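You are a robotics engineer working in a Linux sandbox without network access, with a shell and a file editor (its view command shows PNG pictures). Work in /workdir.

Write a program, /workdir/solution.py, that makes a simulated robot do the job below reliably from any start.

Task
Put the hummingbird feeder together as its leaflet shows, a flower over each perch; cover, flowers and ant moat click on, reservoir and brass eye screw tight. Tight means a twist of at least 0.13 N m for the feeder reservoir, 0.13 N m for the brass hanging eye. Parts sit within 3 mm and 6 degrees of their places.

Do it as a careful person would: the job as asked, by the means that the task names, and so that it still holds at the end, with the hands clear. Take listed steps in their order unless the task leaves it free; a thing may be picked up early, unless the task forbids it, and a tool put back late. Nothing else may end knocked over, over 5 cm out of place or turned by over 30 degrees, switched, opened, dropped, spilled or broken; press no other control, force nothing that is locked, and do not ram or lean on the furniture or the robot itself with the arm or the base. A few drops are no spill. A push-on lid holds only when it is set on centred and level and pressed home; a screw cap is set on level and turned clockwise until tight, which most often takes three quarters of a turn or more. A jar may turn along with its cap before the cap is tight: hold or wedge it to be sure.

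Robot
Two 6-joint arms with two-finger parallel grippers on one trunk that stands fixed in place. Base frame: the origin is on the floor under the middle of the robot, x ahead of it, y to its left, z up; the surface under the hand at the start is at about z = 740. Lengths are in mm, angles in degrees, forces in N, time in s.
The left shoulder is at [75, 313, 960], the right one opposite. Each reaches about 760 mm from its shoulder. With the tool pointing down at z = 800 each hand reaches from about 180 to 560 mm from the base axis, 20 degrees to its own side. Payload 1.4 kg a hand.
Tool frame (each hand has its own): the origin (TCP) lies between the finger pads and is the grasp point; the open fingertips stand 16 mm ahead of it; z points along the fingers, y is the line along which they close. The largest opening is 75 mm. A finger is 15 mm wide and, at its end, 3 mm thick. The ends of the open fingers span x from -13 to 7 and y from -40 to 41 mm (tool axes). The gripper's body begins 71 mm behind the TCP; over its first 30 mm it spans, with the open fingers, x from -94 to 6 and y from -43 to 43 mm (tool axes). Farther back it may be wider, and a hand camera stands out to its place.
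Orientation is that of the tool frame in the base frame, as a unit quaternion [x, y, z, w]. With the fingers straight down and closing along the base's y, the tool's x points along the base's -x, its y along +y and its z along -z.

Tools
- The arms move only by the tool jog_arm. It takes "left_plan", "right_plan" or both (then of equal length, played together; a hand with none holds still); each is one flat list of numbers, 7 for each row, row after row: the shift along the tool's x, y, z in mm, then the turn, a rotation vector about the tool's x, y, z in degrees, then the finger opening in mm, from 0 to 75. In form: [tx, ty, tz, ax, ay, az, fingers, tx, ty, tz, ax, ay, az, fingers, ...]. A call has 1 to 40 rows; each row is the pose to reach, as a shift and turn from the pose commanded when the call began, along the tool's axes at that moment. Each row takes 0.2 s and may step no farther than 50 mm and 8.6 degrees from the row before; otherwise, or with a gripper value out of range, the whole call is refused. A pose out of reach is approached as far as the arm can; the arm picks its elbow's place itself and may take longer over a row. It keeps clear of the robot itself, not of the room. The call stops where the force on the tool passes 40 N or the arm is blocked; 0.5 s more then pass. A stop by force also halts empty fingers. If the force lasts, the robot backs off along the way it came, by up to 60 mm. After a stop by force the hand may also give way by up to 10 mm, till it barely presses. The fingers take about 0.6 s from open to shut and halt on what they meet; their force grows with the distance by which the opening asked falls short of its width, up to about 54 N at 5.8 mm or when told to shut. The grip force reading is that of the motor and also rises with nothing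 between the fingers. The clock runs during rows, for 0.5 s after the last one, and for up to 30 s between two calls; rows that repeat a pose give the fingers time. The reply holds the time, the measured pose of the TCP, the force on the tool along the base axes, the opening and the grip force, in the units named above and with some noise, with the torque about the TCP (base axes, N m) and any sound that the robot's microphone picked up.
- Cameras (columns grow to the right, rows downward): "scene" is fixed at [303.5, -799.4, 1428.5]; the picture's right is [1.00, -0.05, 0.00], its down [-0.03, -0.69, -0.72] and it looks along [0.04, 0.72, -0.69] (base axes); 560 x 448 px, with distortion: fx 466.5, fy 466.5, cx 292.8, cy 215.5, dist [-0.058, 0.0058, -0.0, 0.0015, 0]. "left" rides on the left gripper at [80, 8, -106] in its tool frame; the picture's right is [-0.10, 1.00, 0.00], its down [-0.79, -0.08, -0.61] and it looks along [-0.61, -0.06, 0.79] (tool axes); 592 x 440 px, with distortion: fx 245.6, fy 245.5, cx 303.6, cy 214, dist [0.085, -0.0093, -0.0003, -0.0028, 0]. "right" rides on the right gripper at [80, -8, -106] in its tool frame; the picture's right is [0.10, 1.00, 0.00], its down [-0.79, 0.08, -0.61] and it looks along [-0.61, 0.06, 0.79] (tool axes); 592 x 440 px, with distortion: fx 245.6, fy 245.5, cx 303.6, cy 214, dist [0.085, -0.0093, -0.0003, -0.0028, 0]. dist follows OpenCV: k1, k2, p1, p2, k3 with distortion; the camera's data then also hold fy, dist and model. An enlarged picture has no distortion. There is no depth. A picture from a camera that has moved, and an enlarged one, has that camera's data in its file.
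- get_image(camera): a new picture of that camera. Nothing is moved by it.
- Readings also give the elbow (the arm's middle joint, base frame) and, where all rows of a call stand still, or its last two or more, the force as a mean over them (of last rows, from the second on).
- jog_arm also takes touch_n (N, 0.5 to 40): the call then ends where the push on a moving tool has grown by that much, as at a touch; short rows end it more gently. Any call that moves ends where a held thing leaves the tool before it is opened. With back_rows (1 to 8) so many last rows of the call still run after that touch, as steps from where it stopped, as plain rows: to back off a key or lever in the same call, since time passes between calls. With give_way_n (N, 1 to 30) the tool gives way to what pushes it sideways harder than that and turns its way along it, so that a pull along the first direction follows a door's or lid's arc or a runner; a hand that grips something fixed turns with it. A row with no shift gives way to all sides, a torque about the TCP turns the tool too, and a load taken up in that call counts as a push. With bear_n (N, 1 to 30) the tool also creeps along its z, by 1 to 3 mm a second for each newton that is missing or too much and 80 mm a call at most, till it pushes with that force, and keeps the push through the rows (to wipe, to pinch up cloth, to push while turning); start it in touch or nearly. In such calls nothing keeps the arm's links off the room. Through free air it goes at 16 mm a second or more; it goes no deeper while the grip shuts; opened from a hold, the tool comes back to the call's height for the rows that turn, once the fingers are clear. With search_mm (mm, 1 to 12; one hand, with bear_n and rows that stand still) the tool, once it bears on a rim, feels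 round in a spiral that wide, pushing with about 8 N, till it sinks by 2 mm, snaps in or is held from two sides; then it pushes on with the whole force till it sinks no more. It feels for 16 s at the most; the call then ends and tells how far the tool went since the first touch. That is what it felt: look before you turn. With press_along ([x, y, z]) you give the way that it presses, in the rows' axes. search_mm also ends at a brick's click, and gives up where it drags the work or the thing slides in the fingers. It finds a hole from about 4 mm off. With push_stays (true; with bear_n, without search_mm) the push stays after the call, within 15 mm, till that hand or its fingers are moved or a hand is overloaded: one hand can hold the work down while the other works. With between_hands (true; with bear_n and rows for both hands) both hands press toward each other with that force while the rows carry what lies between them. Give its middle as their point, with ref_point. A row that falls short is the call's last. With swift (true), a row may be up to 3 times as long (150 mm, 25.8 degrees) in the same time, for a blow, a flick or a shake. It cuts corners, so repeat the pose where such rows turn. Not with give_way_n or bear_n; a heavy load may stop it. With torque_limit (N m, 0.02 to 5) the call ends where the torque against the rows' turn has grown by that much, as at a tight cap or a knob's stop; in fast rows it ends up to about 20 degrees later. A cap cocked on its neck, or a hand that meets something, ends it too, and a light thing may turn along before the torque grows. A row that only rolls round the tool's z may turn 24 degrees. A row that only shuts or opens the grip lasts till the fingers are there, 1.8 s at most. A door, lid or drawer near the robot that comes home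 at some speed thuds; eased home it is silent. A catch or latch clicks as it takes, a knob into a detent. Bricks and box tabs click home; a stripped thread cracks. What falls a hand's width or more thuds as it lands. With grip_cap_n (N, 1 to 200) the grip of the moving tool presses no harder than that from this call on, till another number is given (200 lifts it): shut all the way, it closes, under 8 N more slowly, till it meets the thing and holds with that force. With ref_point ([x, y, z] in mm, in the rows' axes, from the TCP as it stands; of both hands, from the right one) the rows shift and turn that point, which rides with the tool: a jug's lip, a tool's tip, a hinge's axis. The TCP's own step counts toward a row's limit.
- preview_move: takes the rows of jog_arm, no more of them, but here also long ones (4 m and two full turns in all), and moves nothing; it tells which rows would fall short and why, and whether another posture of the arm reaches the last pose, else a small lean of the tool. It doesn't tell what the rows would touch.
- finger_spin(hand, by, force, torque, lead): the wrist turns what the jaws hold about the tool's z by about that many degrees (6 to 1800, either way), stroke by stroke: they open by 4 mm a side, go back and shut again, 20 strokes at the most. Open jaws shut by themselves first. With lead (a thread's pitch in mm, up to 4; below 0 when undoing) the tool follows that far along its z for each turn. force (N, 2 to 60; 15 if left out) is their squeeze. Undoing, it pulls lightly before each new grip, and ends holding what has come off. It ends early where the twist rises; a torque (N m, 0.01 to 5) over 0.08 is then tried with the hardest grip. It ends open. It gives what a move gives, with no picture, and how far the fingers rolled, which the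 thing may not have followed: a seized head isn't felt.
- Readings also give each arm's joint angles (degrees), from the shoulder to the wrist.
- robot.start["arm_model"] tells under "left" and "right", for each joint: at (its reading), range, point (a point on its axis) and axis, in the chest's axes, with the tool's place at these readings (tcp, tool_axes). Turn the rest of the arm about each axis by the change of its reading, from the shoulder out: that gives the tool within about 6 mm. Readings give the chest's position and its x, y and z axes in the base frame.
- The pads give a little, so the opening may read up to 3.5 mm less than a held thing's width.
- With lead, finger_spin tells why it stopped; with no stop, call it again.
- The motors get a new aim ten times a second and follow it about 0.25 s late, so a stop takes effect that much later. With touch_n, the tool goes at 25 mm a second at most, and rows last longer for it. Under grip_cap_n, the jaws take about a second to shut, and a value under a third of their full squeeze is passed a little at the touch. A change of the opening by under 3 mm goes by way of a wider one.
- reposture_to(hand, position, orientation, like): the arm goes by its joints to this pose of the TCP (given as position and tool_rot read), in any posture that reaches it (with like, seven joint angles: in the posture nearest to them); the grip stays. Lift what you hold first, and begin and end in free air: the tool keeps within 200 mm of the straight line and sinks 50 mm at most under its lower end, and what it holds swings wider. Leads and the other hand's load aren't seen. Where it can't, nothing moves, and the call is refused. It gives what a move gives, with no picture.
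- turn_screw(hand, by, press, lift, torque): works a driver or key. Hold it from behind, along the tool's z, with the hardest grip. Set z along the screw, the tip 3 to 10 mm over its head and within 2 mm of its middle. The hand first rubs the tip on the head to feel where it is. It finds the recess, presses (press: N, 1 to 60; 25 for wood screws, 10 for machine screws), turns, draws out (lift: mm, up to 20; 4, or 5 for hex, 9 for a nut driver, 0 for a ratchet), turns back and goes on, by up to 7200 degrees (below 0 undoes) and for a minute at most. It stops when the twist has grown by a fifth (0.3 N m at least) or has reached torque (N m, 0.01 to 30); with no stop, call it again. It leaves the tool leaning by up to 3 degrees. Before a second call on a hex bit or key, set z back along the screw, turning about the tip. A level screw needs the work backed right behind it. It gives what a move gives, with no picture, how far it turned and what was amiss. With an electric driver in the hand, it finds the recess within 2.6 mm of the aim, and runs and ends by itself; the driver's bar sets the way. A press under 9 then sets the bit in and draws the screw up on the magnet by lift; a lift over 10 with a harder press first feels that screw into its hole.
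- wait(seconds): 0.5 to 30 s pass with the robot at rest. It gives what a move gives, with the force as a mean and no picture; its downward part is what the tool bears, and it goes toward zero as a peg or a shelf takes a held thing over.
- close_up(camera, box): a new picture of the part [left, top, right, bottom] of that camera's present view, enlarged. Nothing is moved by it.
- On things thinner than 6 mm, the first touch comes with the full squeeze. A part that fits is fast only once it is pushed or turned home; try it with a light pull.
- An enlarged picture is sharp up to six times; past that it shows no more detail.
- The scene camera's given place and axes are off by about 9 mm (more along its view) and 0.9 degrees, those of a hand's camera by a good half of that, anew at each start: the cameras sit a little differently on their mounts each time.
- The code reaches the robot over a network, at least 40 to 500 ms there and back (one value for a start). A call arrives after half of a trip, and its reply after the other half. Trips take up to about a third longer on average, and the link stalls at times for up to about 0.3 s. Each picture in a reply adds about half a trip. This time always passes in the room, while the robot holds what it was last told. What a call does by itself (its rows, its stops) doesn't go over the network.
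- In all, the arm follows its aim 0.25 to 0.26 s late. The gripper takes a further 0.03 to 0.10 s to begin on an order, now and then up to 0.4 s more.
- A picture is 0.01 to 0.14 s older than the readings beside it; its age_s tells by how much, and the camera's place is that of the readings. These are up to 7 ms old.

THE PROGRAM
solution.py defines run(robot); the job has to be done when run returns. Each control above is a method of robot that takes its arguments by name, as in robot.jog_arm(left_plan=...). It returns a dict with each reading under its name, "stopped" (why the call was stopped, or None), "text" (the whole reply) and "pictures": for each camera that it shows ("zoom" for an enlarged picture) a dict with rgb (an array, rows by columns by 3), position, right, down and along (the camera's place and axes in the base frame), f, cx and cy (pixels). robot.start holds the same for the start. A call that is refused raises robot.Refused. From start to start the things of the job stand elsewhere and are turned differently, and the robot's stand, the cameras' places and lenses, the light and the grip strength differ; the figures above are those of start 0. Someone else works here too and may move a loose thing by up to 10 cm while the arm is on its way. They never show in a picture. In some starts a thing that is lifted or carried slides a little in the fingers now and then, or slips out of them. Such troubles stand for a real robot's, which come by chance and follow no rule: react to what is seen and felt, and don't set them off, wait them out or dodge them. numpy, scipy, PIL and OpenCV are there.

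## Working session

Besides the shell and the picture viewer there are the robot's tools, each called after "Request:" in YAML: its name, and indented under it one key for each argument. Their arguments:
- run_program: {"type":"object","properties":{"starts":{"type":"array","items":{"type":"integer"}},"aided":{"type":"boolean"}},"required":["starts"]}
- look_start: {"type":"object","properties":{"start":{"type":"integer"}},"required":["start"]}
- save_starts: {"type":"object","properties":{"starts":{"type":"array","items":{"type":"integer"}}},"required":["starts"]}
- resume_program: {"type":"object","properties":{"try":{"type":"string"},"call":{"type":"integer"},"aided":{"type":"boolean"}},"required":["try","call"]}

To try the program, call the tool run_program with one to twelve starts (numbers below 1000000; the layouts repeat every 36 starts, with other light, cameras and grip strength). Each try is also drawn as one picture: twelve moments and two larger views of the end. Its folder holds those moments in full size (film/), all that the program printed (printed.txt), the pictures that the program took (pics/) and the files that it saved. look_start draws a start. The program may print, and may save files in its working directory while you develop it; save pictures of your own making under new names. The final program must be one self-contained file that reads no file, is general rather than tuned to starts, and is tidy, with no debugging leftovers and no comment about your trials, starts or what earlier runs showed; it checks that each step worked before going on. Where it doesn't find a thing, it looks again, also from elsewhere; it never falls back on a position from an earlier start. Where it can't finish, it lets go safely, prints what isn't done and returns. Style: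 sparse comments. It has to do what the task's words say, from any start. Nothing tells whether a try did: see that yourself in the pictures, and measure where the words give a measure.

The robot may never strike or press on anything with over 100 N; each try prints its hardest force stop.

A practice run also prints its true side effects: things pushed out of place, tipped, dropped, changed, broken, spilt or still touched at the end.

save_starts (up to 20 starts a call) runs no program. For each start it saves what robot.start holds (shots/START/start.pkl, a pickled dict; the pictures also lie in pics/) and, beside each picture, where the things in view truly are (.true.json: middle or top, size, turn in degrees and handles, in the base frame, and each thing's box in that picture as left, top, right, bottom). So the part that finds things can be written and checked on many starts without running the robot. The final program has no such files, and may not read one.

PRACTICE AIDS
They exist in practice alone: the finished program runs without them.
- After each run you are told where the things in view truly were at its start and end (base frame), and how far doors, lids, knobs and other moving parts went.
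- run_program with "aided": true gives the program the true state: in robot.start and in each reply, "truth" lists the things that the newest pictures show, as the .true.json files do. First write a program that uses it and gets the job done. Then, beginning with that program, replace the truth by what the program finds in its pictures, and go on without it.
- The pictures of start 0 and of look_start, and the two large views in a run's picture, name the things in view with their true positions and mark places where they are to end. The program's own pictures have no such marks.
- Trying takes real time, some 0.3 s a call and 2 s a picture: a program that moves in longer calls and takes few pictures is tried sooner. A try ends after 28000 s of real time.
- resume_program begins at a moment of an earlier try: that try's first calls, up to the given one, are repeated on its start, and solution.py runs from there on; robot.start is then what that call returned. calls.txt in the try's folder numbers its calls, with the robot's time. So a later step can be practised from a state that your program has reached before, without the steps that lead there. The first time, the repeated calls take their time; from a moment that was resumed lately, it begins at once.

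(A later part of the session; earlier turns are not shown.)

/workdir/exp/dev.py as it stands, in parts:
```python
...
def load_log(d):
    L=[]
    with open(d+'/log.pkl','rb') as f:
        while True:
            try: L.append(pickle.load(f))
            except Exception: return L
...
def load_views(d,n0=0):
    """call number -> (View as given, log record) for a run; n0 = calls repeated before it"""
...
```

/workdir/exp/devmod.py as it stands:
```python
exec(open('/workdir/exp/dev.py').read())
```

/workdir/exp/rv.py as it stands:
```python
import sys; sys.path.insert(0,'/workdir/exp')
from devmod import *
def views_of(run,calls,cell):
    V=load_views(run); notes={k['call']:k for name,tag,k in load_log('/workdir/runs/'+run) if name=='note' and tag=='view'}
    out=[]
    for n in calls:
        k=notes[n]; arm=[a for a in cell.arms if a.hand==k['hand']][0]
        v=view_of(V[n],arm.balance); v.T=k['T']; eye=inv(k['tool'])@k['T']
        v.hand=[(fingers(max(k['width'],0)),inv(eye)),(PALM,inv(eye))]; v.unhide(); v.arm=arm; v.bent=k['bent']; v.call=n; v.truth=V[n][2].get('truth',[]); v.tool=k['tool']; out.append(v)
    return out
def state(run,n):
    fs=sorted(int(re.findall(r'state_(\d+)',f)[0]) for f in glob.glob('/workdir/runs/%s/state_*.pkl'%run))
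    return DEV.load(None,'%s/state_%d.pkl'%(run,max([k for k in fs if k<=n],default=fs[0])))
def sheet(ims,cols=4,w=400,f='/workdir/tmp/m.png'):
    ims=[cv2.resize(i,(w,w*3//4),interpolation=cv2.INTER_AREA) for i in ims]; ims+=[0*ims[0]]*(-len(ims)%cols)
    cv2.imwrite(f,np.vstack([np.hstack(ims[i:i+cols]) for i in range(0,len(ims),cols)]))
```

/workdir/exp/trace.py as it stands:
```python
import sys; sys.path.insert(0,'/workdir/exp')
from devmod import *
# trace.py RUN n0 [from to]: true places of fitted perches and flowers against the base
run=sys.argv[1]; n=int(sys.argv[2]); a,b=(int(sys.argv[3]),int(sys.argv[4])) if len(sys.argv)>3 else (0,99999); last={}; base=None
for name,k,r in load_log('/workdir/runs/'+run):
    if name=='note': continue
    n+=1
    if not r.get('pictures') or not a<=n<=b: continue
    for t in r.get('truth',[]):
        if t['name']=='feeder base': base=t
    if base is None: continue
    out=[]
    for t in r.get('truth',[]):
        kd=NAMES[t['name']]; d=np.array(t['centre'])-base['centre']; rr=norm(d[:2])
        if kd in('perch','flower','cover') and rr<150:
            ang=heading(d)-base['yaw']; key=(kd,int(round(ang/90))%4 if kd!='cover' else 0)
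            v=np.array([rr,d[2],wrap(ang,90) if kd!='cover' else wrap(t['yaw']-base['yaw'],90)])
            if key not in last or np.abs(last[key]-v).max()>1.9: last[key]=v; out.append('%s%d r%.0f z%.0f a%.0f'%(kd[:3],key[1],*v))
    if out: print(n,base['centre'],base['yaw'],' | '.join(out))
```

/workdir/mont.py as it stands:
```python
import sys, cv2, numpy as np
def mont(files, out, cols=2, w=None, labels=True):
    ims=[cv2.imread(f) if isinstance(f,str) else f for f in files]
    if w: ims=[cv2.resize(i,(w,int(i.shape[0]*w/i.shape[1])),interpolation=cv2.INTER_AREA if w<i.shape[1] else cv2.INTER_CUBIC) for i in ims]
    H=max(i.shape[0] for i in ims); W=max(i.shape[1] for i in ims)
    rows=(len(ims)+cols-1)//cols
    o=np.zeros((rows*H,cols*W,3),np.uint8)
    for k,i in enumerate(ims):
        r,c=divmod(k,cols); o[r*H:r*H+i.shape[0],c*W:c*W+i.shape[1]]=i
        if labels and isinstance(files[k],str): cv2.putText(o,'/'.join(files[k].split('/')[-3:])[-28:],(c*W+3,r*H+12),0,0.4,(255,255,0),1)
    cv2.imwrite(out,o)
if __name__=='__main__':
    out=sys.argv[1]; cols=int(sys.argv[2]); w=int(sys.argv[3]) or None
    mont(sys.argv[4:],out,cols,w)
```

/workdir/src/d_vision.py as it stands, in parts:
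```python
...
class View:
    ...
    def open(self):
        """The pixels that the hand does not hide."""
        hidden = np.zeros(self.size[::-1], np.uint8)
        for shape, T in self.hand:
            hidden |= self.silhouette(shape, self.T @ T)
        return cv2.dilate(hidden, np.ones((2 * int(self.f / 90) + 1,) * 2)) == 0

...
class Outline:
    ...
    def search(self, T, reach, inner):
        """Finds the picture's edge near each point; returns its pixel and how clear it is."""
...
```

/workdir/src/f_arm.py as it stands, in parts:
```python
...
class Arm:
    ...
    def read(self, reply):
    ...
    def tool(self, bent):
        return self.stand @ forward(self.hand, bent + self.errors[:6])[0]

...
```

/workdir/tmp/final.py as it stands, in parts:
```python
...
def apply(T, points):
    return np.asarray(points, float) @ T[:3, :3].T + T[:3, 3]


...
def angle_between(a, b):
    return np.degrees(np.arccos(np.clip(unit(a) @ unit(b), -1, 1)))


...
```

```bash
cd /workdir && python3 exp/trace.py 045_start7 0 780 1020 | cut -c1-100 | tail -12; cd runs; python3 /workdir/mont.py /workdir/tmp/m.png 5 380 045_start7/dbg/{276_*,396_*,548_*}.jpg $(ls 045_start7/dbg/* | awk -F/ '{split($3,a,"_"); if (a[1]>=800 && a[1]<=850) print}' | head -9) 045_start5/dbg/{081_*,082_*,085_*}.jpg
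```

```text
795 [332.0, 124.0, 754.0] -31.0 flo3 r45 z63 a-9
798 [332.0, 124.0, 754.0] -31.0 flo3 r42 z35 a3
814 [332.0, 124.0, 754.0] -31.0 flo3 r41 z21 a2
832 [332.0, 124.0, 754.0] -31.0 flo0 r36 z41 a-13
838 [335.0, 125.0, 754.0] -30.0 flo0 r43 z30 a-7
847 [335.0, 125.0, 754.0] -29.0 flo0 r46 z29 a3
876 [335.0, 125.0, 754.0] -29.0 flo0 r44 z30 a-1
885 [335.0, 125.0, 754.0] -29.0 flo0 r44 z30 a4
907 [335.0, 125.0, 754.0] -29.0 flo0 r45 z29 a-0
919 [335.0, 125.0, 754.0] -29.0 flo0 r44 z32 a5
932 [335.0, 125.0, 754.0] -29.0 flo0 r44 z29 a1
945 [335.0, 125.0, 754.0] -29.0 flo0 r44 z30 a4
```

View /workdir/tmp/m.png

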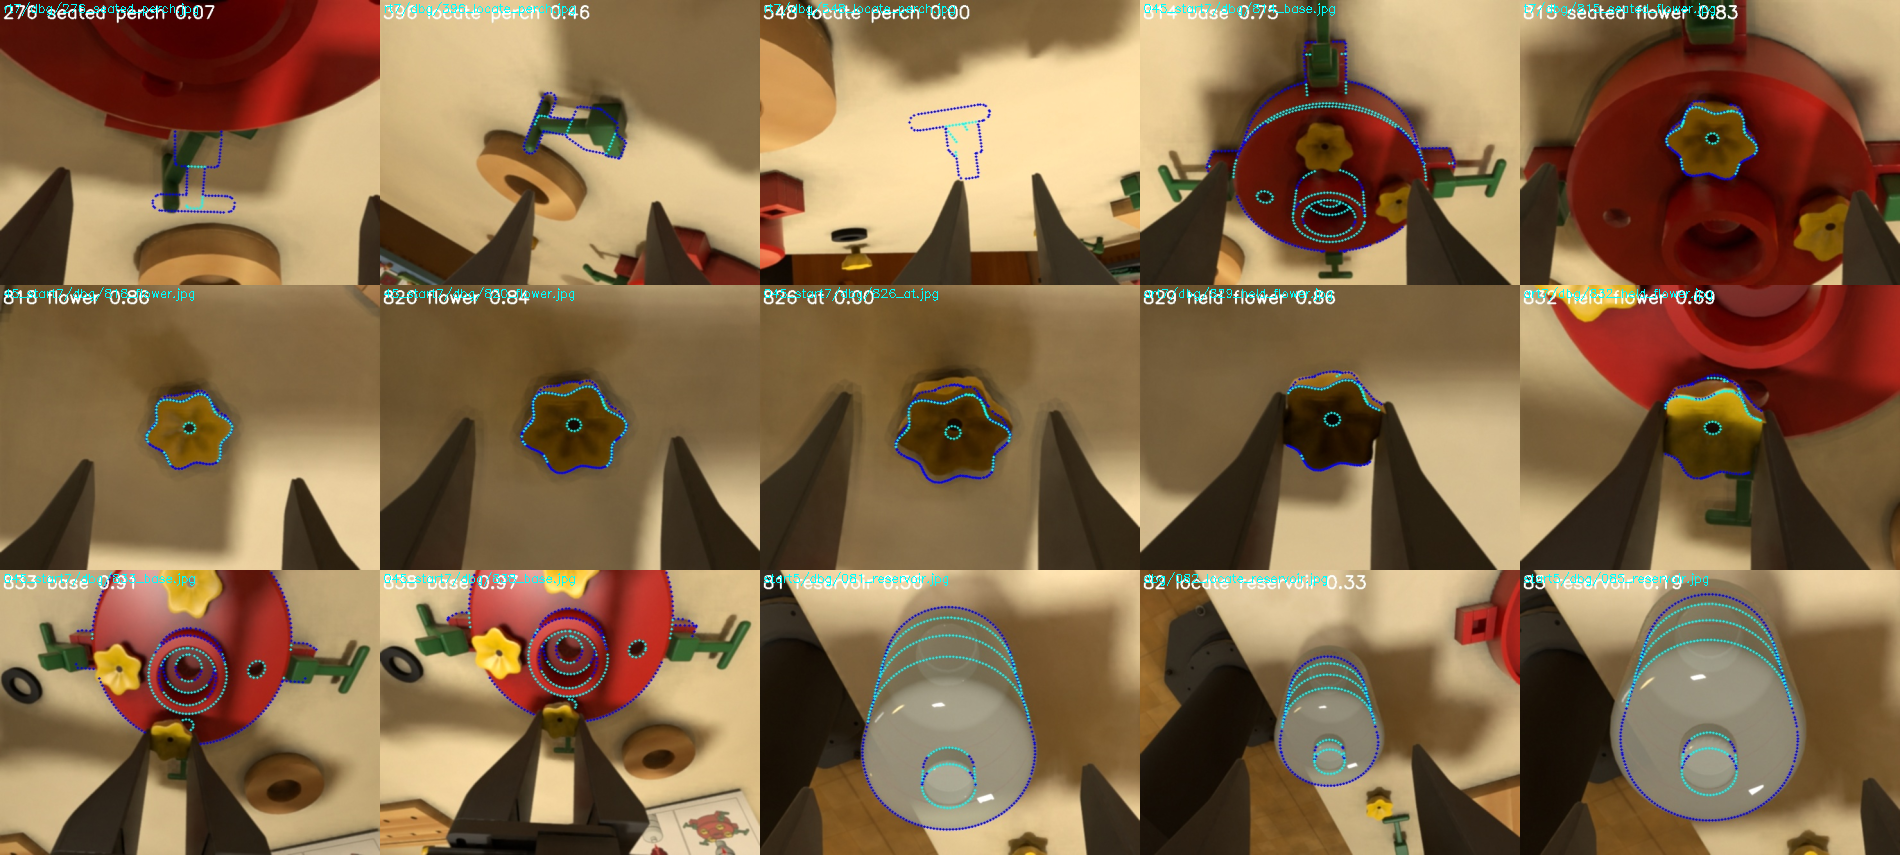

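```bash
cd /workdir && cat > tmp/a2.py <<'E'
exec(open('/workdir/exp/rv.py').read())
for d in sorted(glob.glob('/workdir/runs/04[2345]_*')):
    run=d.split('/')[-1]
    if not os.path.exists(d+'/say.txt'): continue
    V=load_views(run); notes={k['call']:k for name,tag,k in load_log(d) if name=='note' and tag=='view'}
    first=None; out=[]; other=None
    for l in open(d+'/say.txt'):
        m=re.match(r'\[(\d+) ',l)
        if not m: continue
        n=int(m.group(1))
        if ' gripped ' in l: first=None
        h=re.search(r'hold ([\d.]+), other ([\d.]+)',l)
        if h: other=tuple(map(float,h.groups()))
        m=re.search(r'fit held (\w+) score ([\d.]+) shown [\d.]+ \[(.*)\]',l)
        if m and n in V and n in notes:
            kind=m.group(1); g=np.array(m.group(3).split(),float); tool=notes[n]['tool']
            c=[apply(inv(tool),t['centre']) for t in V[n][2].get('truth',[]) if NAMES[t['name']]==kind]
            if not c: continue
            p=min(c,key=norm); dp=p-first if first is not None else 0*p
            if norm(dp[[0,2]])>3.5 or norm(g[:3])>3: print(run[1:],n,kind,'first' if first is None else '','true move',dp.round(0),'fit move',g.round(0),m.group(2),other,'lean %.0f'%angle_between(tool[:3,2],-UP))
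            first=p; other=None
E
python3 tmp/a2.py 2>&1 | cut -c1-170
```

```text
42_start12 98 cover  true move [ 1. -2. -4.] fit move [-0. -0.  0. -0. -0.  0.] 0.87 None lean 1
42_start12 117 base first true move [-0.  0.  0.] fit move [-6.  0. -1. -0.  0. -1.] 0.66 (0.21, 0.66) lean 0
42_start12 322 perch  true move [-7.  0.  0.] fit move [ 0. -0. -1.  0.  0.  0.] 0.91 None lean 1
42_start12 539 flower  true move [ 4.  6. -0.] fit move [-0. -0.  0.  0. -0.  0.] 0.76 None lean 1
42_start16 91 cover  true move [-12.  -2.  -2.] fit move [ 0.  0. -0. -0. -0. -0.] 0.89 None lean 1
42_start16 165 perch  true move [-6. -1. -1.] fit move [-0. -0.  0. -1.  1.  0.] 0.96 None lean 1
42_start16 209 perch  true move [-4. -4. -0.] fit move [ 0. -0. -1.  1.  0.  0.] 0.97 None lean 7
42_start2 85 base first true move [-0. -0.  0.] fit move [-7. -0. -3.  1. -1. -3.] 0.59 (0.23, 0.59) lean 2
42_start2 116 cover  true move [-6.  0.  1.] fit move [-0. -0. -0. -0. -1.  0.] 0.82 None lean 1
42_start2 163 perch  true move [-9. -2.  7.] fit move [ 0. -0. -0.  0.  1.  0.] 0.84 None lean 23
42_start2 218 perch  true move [-11.   7.   4.] fit move [ 0. -0. -0. -0.  0. -0.] 0.90 None lean 15
42_start2 238 perch first true move [-0.  0.  0.] fit move [-3. -0. -0.  0. -2. -2.] 0.92 (0.52, 0.92) lean 16
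42_start2 241 perch  true move [ 3. -0. -3.] fit move [-0.  0.  0. -0.  0.  0.] 0.91 None lean 15
42_start2 265 perch  true move [-10.  -6.   7.] fit move [ 0. -0. -0. -0. -0. -0.] 0.93 None lean 40
42_start2 287 perch  true move [ 1.  1. -1.] fit move [-6.  0. -0.  0.  6. -0.] 0.51 (0.29, 0.51) lean 39
42_start2 377 perch  true move [ 7.  1. -8.] fit move [ 7. -1. -5. -0. -5. -0.] 0.91 (0.65, 0.91) lean 21
42_start6 91 cover  true move [ 4. -5. -2.] fit move [-0.  0.  0.  0. -0. -0.] 0.87 None lean 9
42_start6 132 perch  true move [-7.  4.  3.] fit move [ 0.  0. -0. -1.  0. -1.] 0.87 None lean 30
42_start6 156 perch  true move [ 4. -1. -1.] fit move [-0. -0.  1.  0. -0. -0.] 0.86 None lean 9
42_start6 198 perch  true move [-0. -6. -4.] fit move [-0.  0.  0.  0.  0. -0.] 0.94 None lean 19
42_start6 230 perch first true move [-0. -0.  0.] fit move [ 9.  0.  1.  1. 16. -0.] 0.42 (0.32, 0.42) lean 23
42_start6 233 perch  true move [ 7. -0. -1.] fit move [2. 1. 9. 0. 0. 1.] 0.47 (0.33, 0.47) lean 14
43_start11 141 cover  true move [-6.  2. -0.] fit move [ 0.  0. -0. -0.  0. -1.] 0.88 None lean 1
43_start11 358 perch  true move [-3.  1.  3.] fit move [-0. -0.  0.  0.  0.  0.] 0.90 None lean 17
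43_start11 384 perch  true move [ 4. -1.  0.] fit move [-0. -0.  0. -0.  0. -0.] 0.75 None lean 2
43_start11 430 perch  true move [-4.  1.  0.] fit move [-0. -0.  0.  0. -0.  0.] 0.89 None lean 11
43_start11 527 perch  true move [-8. -3. -5.] fit move [-0.  0.  0. -0. -0.  0.] 0.68 (0.68, 0.72) lean 0
43_start12 259 perch first true move [0. 0. 0.] fit move [-3. -0. -1.  0. -0.  0.] 0.97 None lean 37
43_start12 335 perch  true move [-5.  2.  0.] fit move [ 0. -0. -1.  0.  0. -0.] 0.89 None lean 1
43_start16 94 cover  true move [-12.  -6.  -1.] fit move [ 0.  0. -0. -0.  0. -0.] 0.95 None lean 1
43_start16 167 perch first true move [ 0. -0.  0.] fit move [ 3. -1.  0.  0.  1. -0.] 0.95 None lean 23
43_start16 210 perch  true move [-5. -5. -0.] fit move [ 0. -0. -0.  0. -0.  0.] 0.97 None lean 8
43_start16 234 perch  true move [ 3. -6. -4.] fit move [-0.  0.  0.  1.  0. -0.] 0.87 None lean 19
43_start16 270 perch  true move [-7.  4. -2.] fit move [ 1. -0. -1.  0.  0. -0.] 0.92 None lean 24
43_start16 419 flower  true move [ 9.  2. -1.] fit move [ 0. -0. -0.  1. -0.  0.] 0.94 None lean 1
43_start16 464 flower  true move [-1. -7.  1.] fit move [ 2. -0. -3.  0.  1.  0.] 0.85 (0.74, 0.85) lean 1
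43_start16 626 reservoir  true move [ 4. -3. -1.] fit move [ 0.  0.  0. -0.  0. -0.] 0.78 None lean 2
43_start2 176 cover  true move [-5.  1. -1.] fit move [ 0. -0. -0. -0. -0. -0.] 0.90 None lean 1
43_start2 213 perch  true move [-10.  -2.   8.] fit move [ 0. -0.  0. -0.  1.  0.] 0.90 None lean 21
43_start2 262 perch  true move [-8.  3.  2.] fit move [ 0.  0. -0. -0. -0.  0.] 0.95 None lean 16
43_start2 287 perch  true move [-6. -5.  1.] fit move [-1. -0.  1. -0. -0.  0.] 0.84 None lean 9
43_start2 409 perch  true move [15. -5. -3.] fit move [ 0.  0. -0.  0.  1. -0.] 0.97 None lean 9
43_start2 471 perch  true move [ 3.  2. -4.] fit move [-0. -0.  0. -0. -0. -0.] 0.95 None lean 0
43_start2 515 perch  true move [-8. 11.  2.] fit move [-0. -0.  0.  0. -0.  0.] 0.86 None lean 2
43_start2 567 perch  true move [-17.  18.  -3.] fit move [ 0.  0. -0. -0. -0. -0.] 0.99 None lean 21
43_start2 692 perch  true move [14. -5. -4.] fit move [ 1. -0. -1.  0.  0.  0.] 0.97 None lean 3
43_start6 134 perch  true move [-5.  4.  2.] fit move [-0.  0.  1. -0.  3. -1.] 0.86 None lean 28
43_start6 158 perch  true move [ 4. -1. -1.] fit move [-0.  0.  0.  0.  0. -0.] 0.86 None lean 8
43_start6 214 perch  true move [-0. -6. -4.] fit move [-0.  0.  0. -0.  0. -0.] 0.94 None lean 20
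43_start6 250 perch  true move [ 7. -0. -1.] fit move [-0. -0.  0.  0. -1. -0.] 0.84 None lean 2
43_start6 321 perch  true move [  0. -10.  -4.] fit move [-0. -0.  0.  1. -0. -0.] 0.90 None lean 1
43_start6 356 flower  true move [-7. -7. -0.] fit move [ 0.  0. -0.  0. -0.  0.] 0.90 None lean 2
43_start6 404 flower  true move [ 6.  7. -1.] fit move [ 0. -0. -0.  0.  0. -0.] 0.91 None lean 9
43_start6 534 flower  true move [-4.  8.  0.] fit move [-1.  0.  0. -1. -1.  0.] 0.86 None lean 10
43_start6 595 flower  true move [  4. -10.  -1.] fit move [ 0. -0. -0.  0. -0. -0.] 0.87 None lean 10
43_start7 91 cover  true move [17. -7.  2.] fit move [ 0. -0.  0.  0.  1. -1.] 0.96 None lean 9
43_start7 129 perch  true move [ -4. -29.  -6.] fit move [-0.  0.  0.  0.  0. -0.] 0.88 None lean 0
43_start7 170 perch  true move [15. -5.  2.] fit move [-1. -0.  0. -0.  0.  0.] 0.57 (0.57, 0.56) lean 18
43_start7 240 perch  true move [-10.  -8.   0.] fit move [-0. -0. -0. -0. -0.  0.] 0.95 None lean 21
43_start7 284 perch  true move [-17.  -9.  -6.] fit move [-0. -0. -0.  1. -0.  0.] 0.99 None lean 1
43_start7 321 flower  true move [  5. -25.  -5.] fit move [ 1. -0. -0.  0.  1. -0.] 0.88 None lean 0
43_start7 366 flower  true move [ 2. -2. -4.] fit move [ 1. -0. -1.  1.  1.  0.] 0.93 None lean 2
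43_start7 413 flower  true move [ -4. -26.  -0.] fit move [-0.  0. -0.  0. -0.  0.] 0.89 None lean 1
43_start7 453 flower first true move [0. 0. 0.] fit move [ -0.  -0.  -6. -14.   0.  -5.] 0.86 (0.47, 0.86) lean 13
45_start0 134 perch  true move [-3. 12.  1.] fit move [-0. -0.  0.  0. -1.  0.] 0.94 None lean 2
45_start0 388 perch  true move [-6. 10.  3.] fit move [ 2. -0. -1. -0. -3.  0.] 0.91 None lean 10
45_start0 450 base  true move [14.  1.  0.] fit move [ 0.  0.  0. -0.  0. -0.] 0.95 None lean 2
45_start10 133 perch  true move [-1.  4. -4.] fit move [-0. -0. -0.  1. -0.  0.] 0.78 None lean 1
45_start10 154 perch  true move [ 2. -1. 13.] fit move [ 2.  0. 15.  1. -7. -0.] 0.71 (0.15, 0.71) lean 1
45_start10 224 base  true move [-8.  4. -1.] fit move [-0.  0.  0. -0. -0. -0.] 0.94 None lean 1
45_start10 291 perch  true move [ 4.  6. -1.] fit move [-3.  0.  5.  1. -6.  1.] 0.86 (0.74, 0.86) lean 10
45_start10 363 perch  true move [ 4.  4. -0.] fit move [ 0. -0. -0.  0.  0. -0.] 0.67 (0.67, 0.68) lean 1
45_start11 117 cover  true move [-6.  1. -1.] fit move [ 0.  0. -0. -0.  0. -1.] 0.90 None lean 1
45_start11 241 perch  true move [ 1.  0. -1.] fit move [-5.  0.  6.  0. -2.  0.] 0.80 (0.72, 0.8) lean 10
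45_start12 331 perch  true move [ 3. -1.  2.] fit move [-0. -0.  1.  1. -0.  0.] 0.81 None lean 1
45_start12 433 perch  true move [-6.  1. -0.] fit move [ 0. -0. -1.  0.  0.  0.] 0.88 None lean 1
45_start12 656 flower  true move [-4.  1.  1.] fit move [ 0. -0. -0.  0.  0.  0.] 0.95 None lean 10
45_start16 95 cover  true move [-12.  -6.  -2.] fit move [ 0.  0. -0. -0.  0. -0.] 0.92 None lean 1
45_start16 130 perch  true move [-6.  0. -0.] fit move [ 0. -0.  0. -1.  1.  0.] 0.85 None lean 2
45_start16 235 perch  true move [3. 1. 2.] fit move [-0.  0.  1.  0. -0.  0.] 1.00 None lean 1
45_start16 361 perch  true move [  2. -10.  -3.] fit move [-0. -0.  0. -0.  0. -0.] 0.83 None lean 0
45_start16 527 flower  true move [-6. 12. -1.] fit move [ 0. -0. -0.  0.  0.  0.] 0.86 None lean 1
45_start16 565 flower  true move [ 4.  1. -5.] fit move [ 0.  0. -1. -0.  0.  0.] 0.92 None lean 20
45_start16 609 gasket  true move [-11.   1.  -2.] fit move [ 0. -0. -0.  0.  0. -0.] 0.97 None lean 1
45_start16 647 reservoir  true move [ 4. -0. -2.] fit move [ 0. -0.  0. -0.  0.  0.] 0.74 (0.74, 0.76) lean 2
45_start16 911 eye  true move [-7. -7. -3.] fit move [-0. -0. -0.  1. -1.  0.] 0.86 None lean 22
45_start17 91 cover  true move [ 5. -6.  1.] fit move [ 0.  0. -0. -0.  0. -0.] 0.92 None lean 1
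45_start17 109 base first true move [0. 0. 0.] fit move [ 1. -0. -4. -5. -0. -4.] 0.70 (0.29, 0.7) lean 38
45_start17 271 perch  true move [-6. -6.  3.] fit move [ 0.  0. -1.  0.  0. -0.] 0.98 None lean 37
45_start17 337 perch  true move [-10.  -3.  -1.] fit move [-0.  0. -0.  0.  0. -0.] 0.89 None lean 17
45_start17 364 perch  true move [-5. -6.  2.] fit move [ 1.  0. -0. -0.  1. -0.] 0.90 None lean 10
45_start17 488 base  true move [ 4. -4. -0.] fit move [ 0. -0.  0.  0. -0.  0.] 0.94 None lean 2
45_start17 638 perch  true move [-3.  1.  2.] fit move [ 0.  0.  0. -0.  0.  0.] 0.93 None lean 10
45_start17 873 flower  true move [ 7. -2. -1.] fit move [-0. -0.  0.  1. -0.  0.] 0.83 None lean 0
45_start17 933 base  true move [-5.  9.  1.] fit move [ 0. -0.  0. -0.  0.  0.] 0.97 None lean 1
45_start17 1000 reservoir  true move [-5.  1.  1.] fit move [ 1. -0. -1.  0.  0. -0.] 0.52 (0.52, 0.53) lean 41
45_start2 159 perch  true move [1. 2. 4.] fit move [ 0. -0.  0.  0.  1.  0.] 0.93 None lean 19
45_start2 311 perch  true move [-3.  4.  4.] fit move [-0.  0.  0. -0. -1. -0.] 0.90 None lean 32
45_start2 336 perch  true move [ 1. -2. -4.] fit move [-0.  0.  0.  0.  0.  0.] 0.80 None lean 10
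45_start2 519 perch  true move [-9. 10.  2.] fit move [-0. -0. -0.  0.  0.  0.] 0.84 None lean 1
45_start2 574 perch  true move [ 1.  7. -7.] fit move [ 0.  0. -1. -0.  0. -0.] 0.87 None lean 20
45_start2 625 flower  true move [  6. -10.   0.] fit move [-0. -0. -1.  0. -3.  1.] 0.78 None lean 10
45_start2 665 flower  true move [-5.  2. -2.] fit move [ 0. -0. -0.  0.  0.  0.] 0.89 None lean 9
45_start2 702 flower  true move [-17.   8.  -1.] fit move [ 1. -0. -0.  0.  1.  0.] 0.79 None lean 1
45_start2 741 flower first true move [0. 0. 0.] fit move [ 5. -1. -3.  1.  0. -0.] 0.84 (0.73, 0.84) lean 1
45_start2 1006 eye  true move [ 2.  3. -3.] fit move [ 0.  0. -1. -0. -1.  0.] 0.93 None lean 20
45_start3 177 perch  true move [-5. -0. -2.] fit move [-0. -0. -0. -0.  0. -0.] 0.86 None lean 20
45_start3 320 base  true move [-8.  3. -0.] fit move [-0. -0.  0.  0. -1.  0.] 0.91 None lean 1
45_start4 90 cover first true move [0. 0. 0.] fit move [-3.  0. -1.  1.  0.  1.] 0.77 None lean 28
45_start4 93 cover  true move [-4.  5. -1.] fit move [ 0.  0. -0. -0.  0. -0.] 0.83 None lean 29
45_start4 136 perch  true move [  4. -10.  -0.] fit move [-1. -0. -1.  1. -3.  1.] 0.88 None lean 2
45_start4 192 perch  true move [ -3. -14.  -2.] fit move [ 0. -0. -0. -0.  0. -0.] 0.95 None lean 9
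45_start4 217 perch  true move [10. 10. -1.] fit move [ 0.  0. -0. -0.  0. -0.] 0.88 None lean 7
45_start4 242 perch  true move [ -7. -11.  -1.] fit move [-1. -0.  0.  0.  0. -0.] 0.71 (0.71, 0.74) lean 9
45_start5 334 perch  true move [ 5.  2. -1.] fit move [-0.  0. -0.  0.  1. -0.] 0.87 None lean 10
45_start5 384 perch  true move [-10.  -3.  -1.] fit move [ 0.  0.  0. -0.  1. -0.] 0.99 None lean 1
45_start5 510 perch  true move [-5. -8. -5.] fit move [-0.  0.  0.  0. -0.  0.] 0.56 (0.56, 0.57) lean 9
45_start5 556 perch  true move [12. -2. -2.] fit move [ 0. -0. -1.  0.  1. -1.] 0.94 None lean 17
45_start6 93 cover  true move [ 3.  4. -2.] fit move [ 0.  0. -0.  0.  0. -0.] 0.94 None lean 1
45_start6 136 perch  true move [-5.  4.  3.] fit move [ 0.  0. -1. -1. -1. -1.] 0.88 None lean 31
45_start6 162 perch  true move [ 3. -1. -1.] fit move [-0. -0.  0. -0. -0. -0.] 0.82 None lean 10
45_start6 202 perch  true move [-0. -5. -4.] fit move [ 0. -0. -0. -0. -0.  0.] 0.93 None lean 19
45_start6 240 perch  true move [ 6. -0. -1.] fit move [-0. -0.  0.  0.  0. -0.] 0.88 None lean 1
45_start6 364 flower first true move [0. 0. 0.] fit move [ 6. -0.  0.  3. 24.  0.] 0.92 (0.34, 0.92) lean 11
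45_start6 497 flower  true move [-6. -2. -1.] fit move [ 0. -0. -0.  0.  0.  0.] 0.93 None lean 0
45_start6 571 flower  true move [ 7. 11. -4.] fit move [ 0. -0. -0.  0.  0.  0.] 0.85 None lean 2
45_start6 644 gasket  true move [ 4.  8. -1.] fit move [ 0.  0. -0.  0. -0. -0.] 0.96 None lean 1
45_start6 678 reservoir  true move [13.  7.  6.] fit move [ 1.  0.  7. -0.  1.  0.] 0.79 (0.57, 0.79) lean 1
45_start6 772 moat  true move [-10.  -5.  -7.] fit move [ 0.  0. -0. -0. -0.  0.] 0.98 None lean 30
45_start6 811 eye  true move [-4. -4.  0.] fit move [-0. -0. -0.  0. -0. -0.] 0.92 None lean 8
45_start7 91 cover  true move [15. -7.  2.] fit move [ 0. -0.  0.  0.  1. -1.] 0.96 None lean 9
45_start7 130 perch  true move [ -3. -28.  -4.] fit move [-0.  0. -0. -0. -0. -0.] 0.87 None lean 0
45_start7 170 perch  true move [ 4. 14.  3.] fit move [-1. -0.  1. -0. -0.  0.] 0.79 None lean 18
45_start7 332 base  true move [11. 27. -0.] fit move [ 0.  0.  0. -0.  0. -0.] 0.96 None lean 10
45_start7 608 perch  true move [-9. -0.  1.] fit move [-0.  0.  0.  0. -0. -0.] 0.84 None lean 1
45_start7 642 perch  true move [ 15. -20.  -5.] fit move [ 1.  0. -0. -0.  2. -0.] 0.91 None lean 4
45_start7 685 flower  true move [-10.  -6.   1.] fit move [-0. -0. -0.  1. -0.  0.] 0.92 None lean 1
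45_start7 795 flower  true move [  4. -10.  -3.] fit move [ 0. -0. -1.  1. -1.  0.] 0.76 None lean 9
45_start7 832 flower  true move [-9. 19.  1.] fit move [ 4.  0. -4. -0.  5. -0.] 0.69 (0.61, 0.69) lean 4
```

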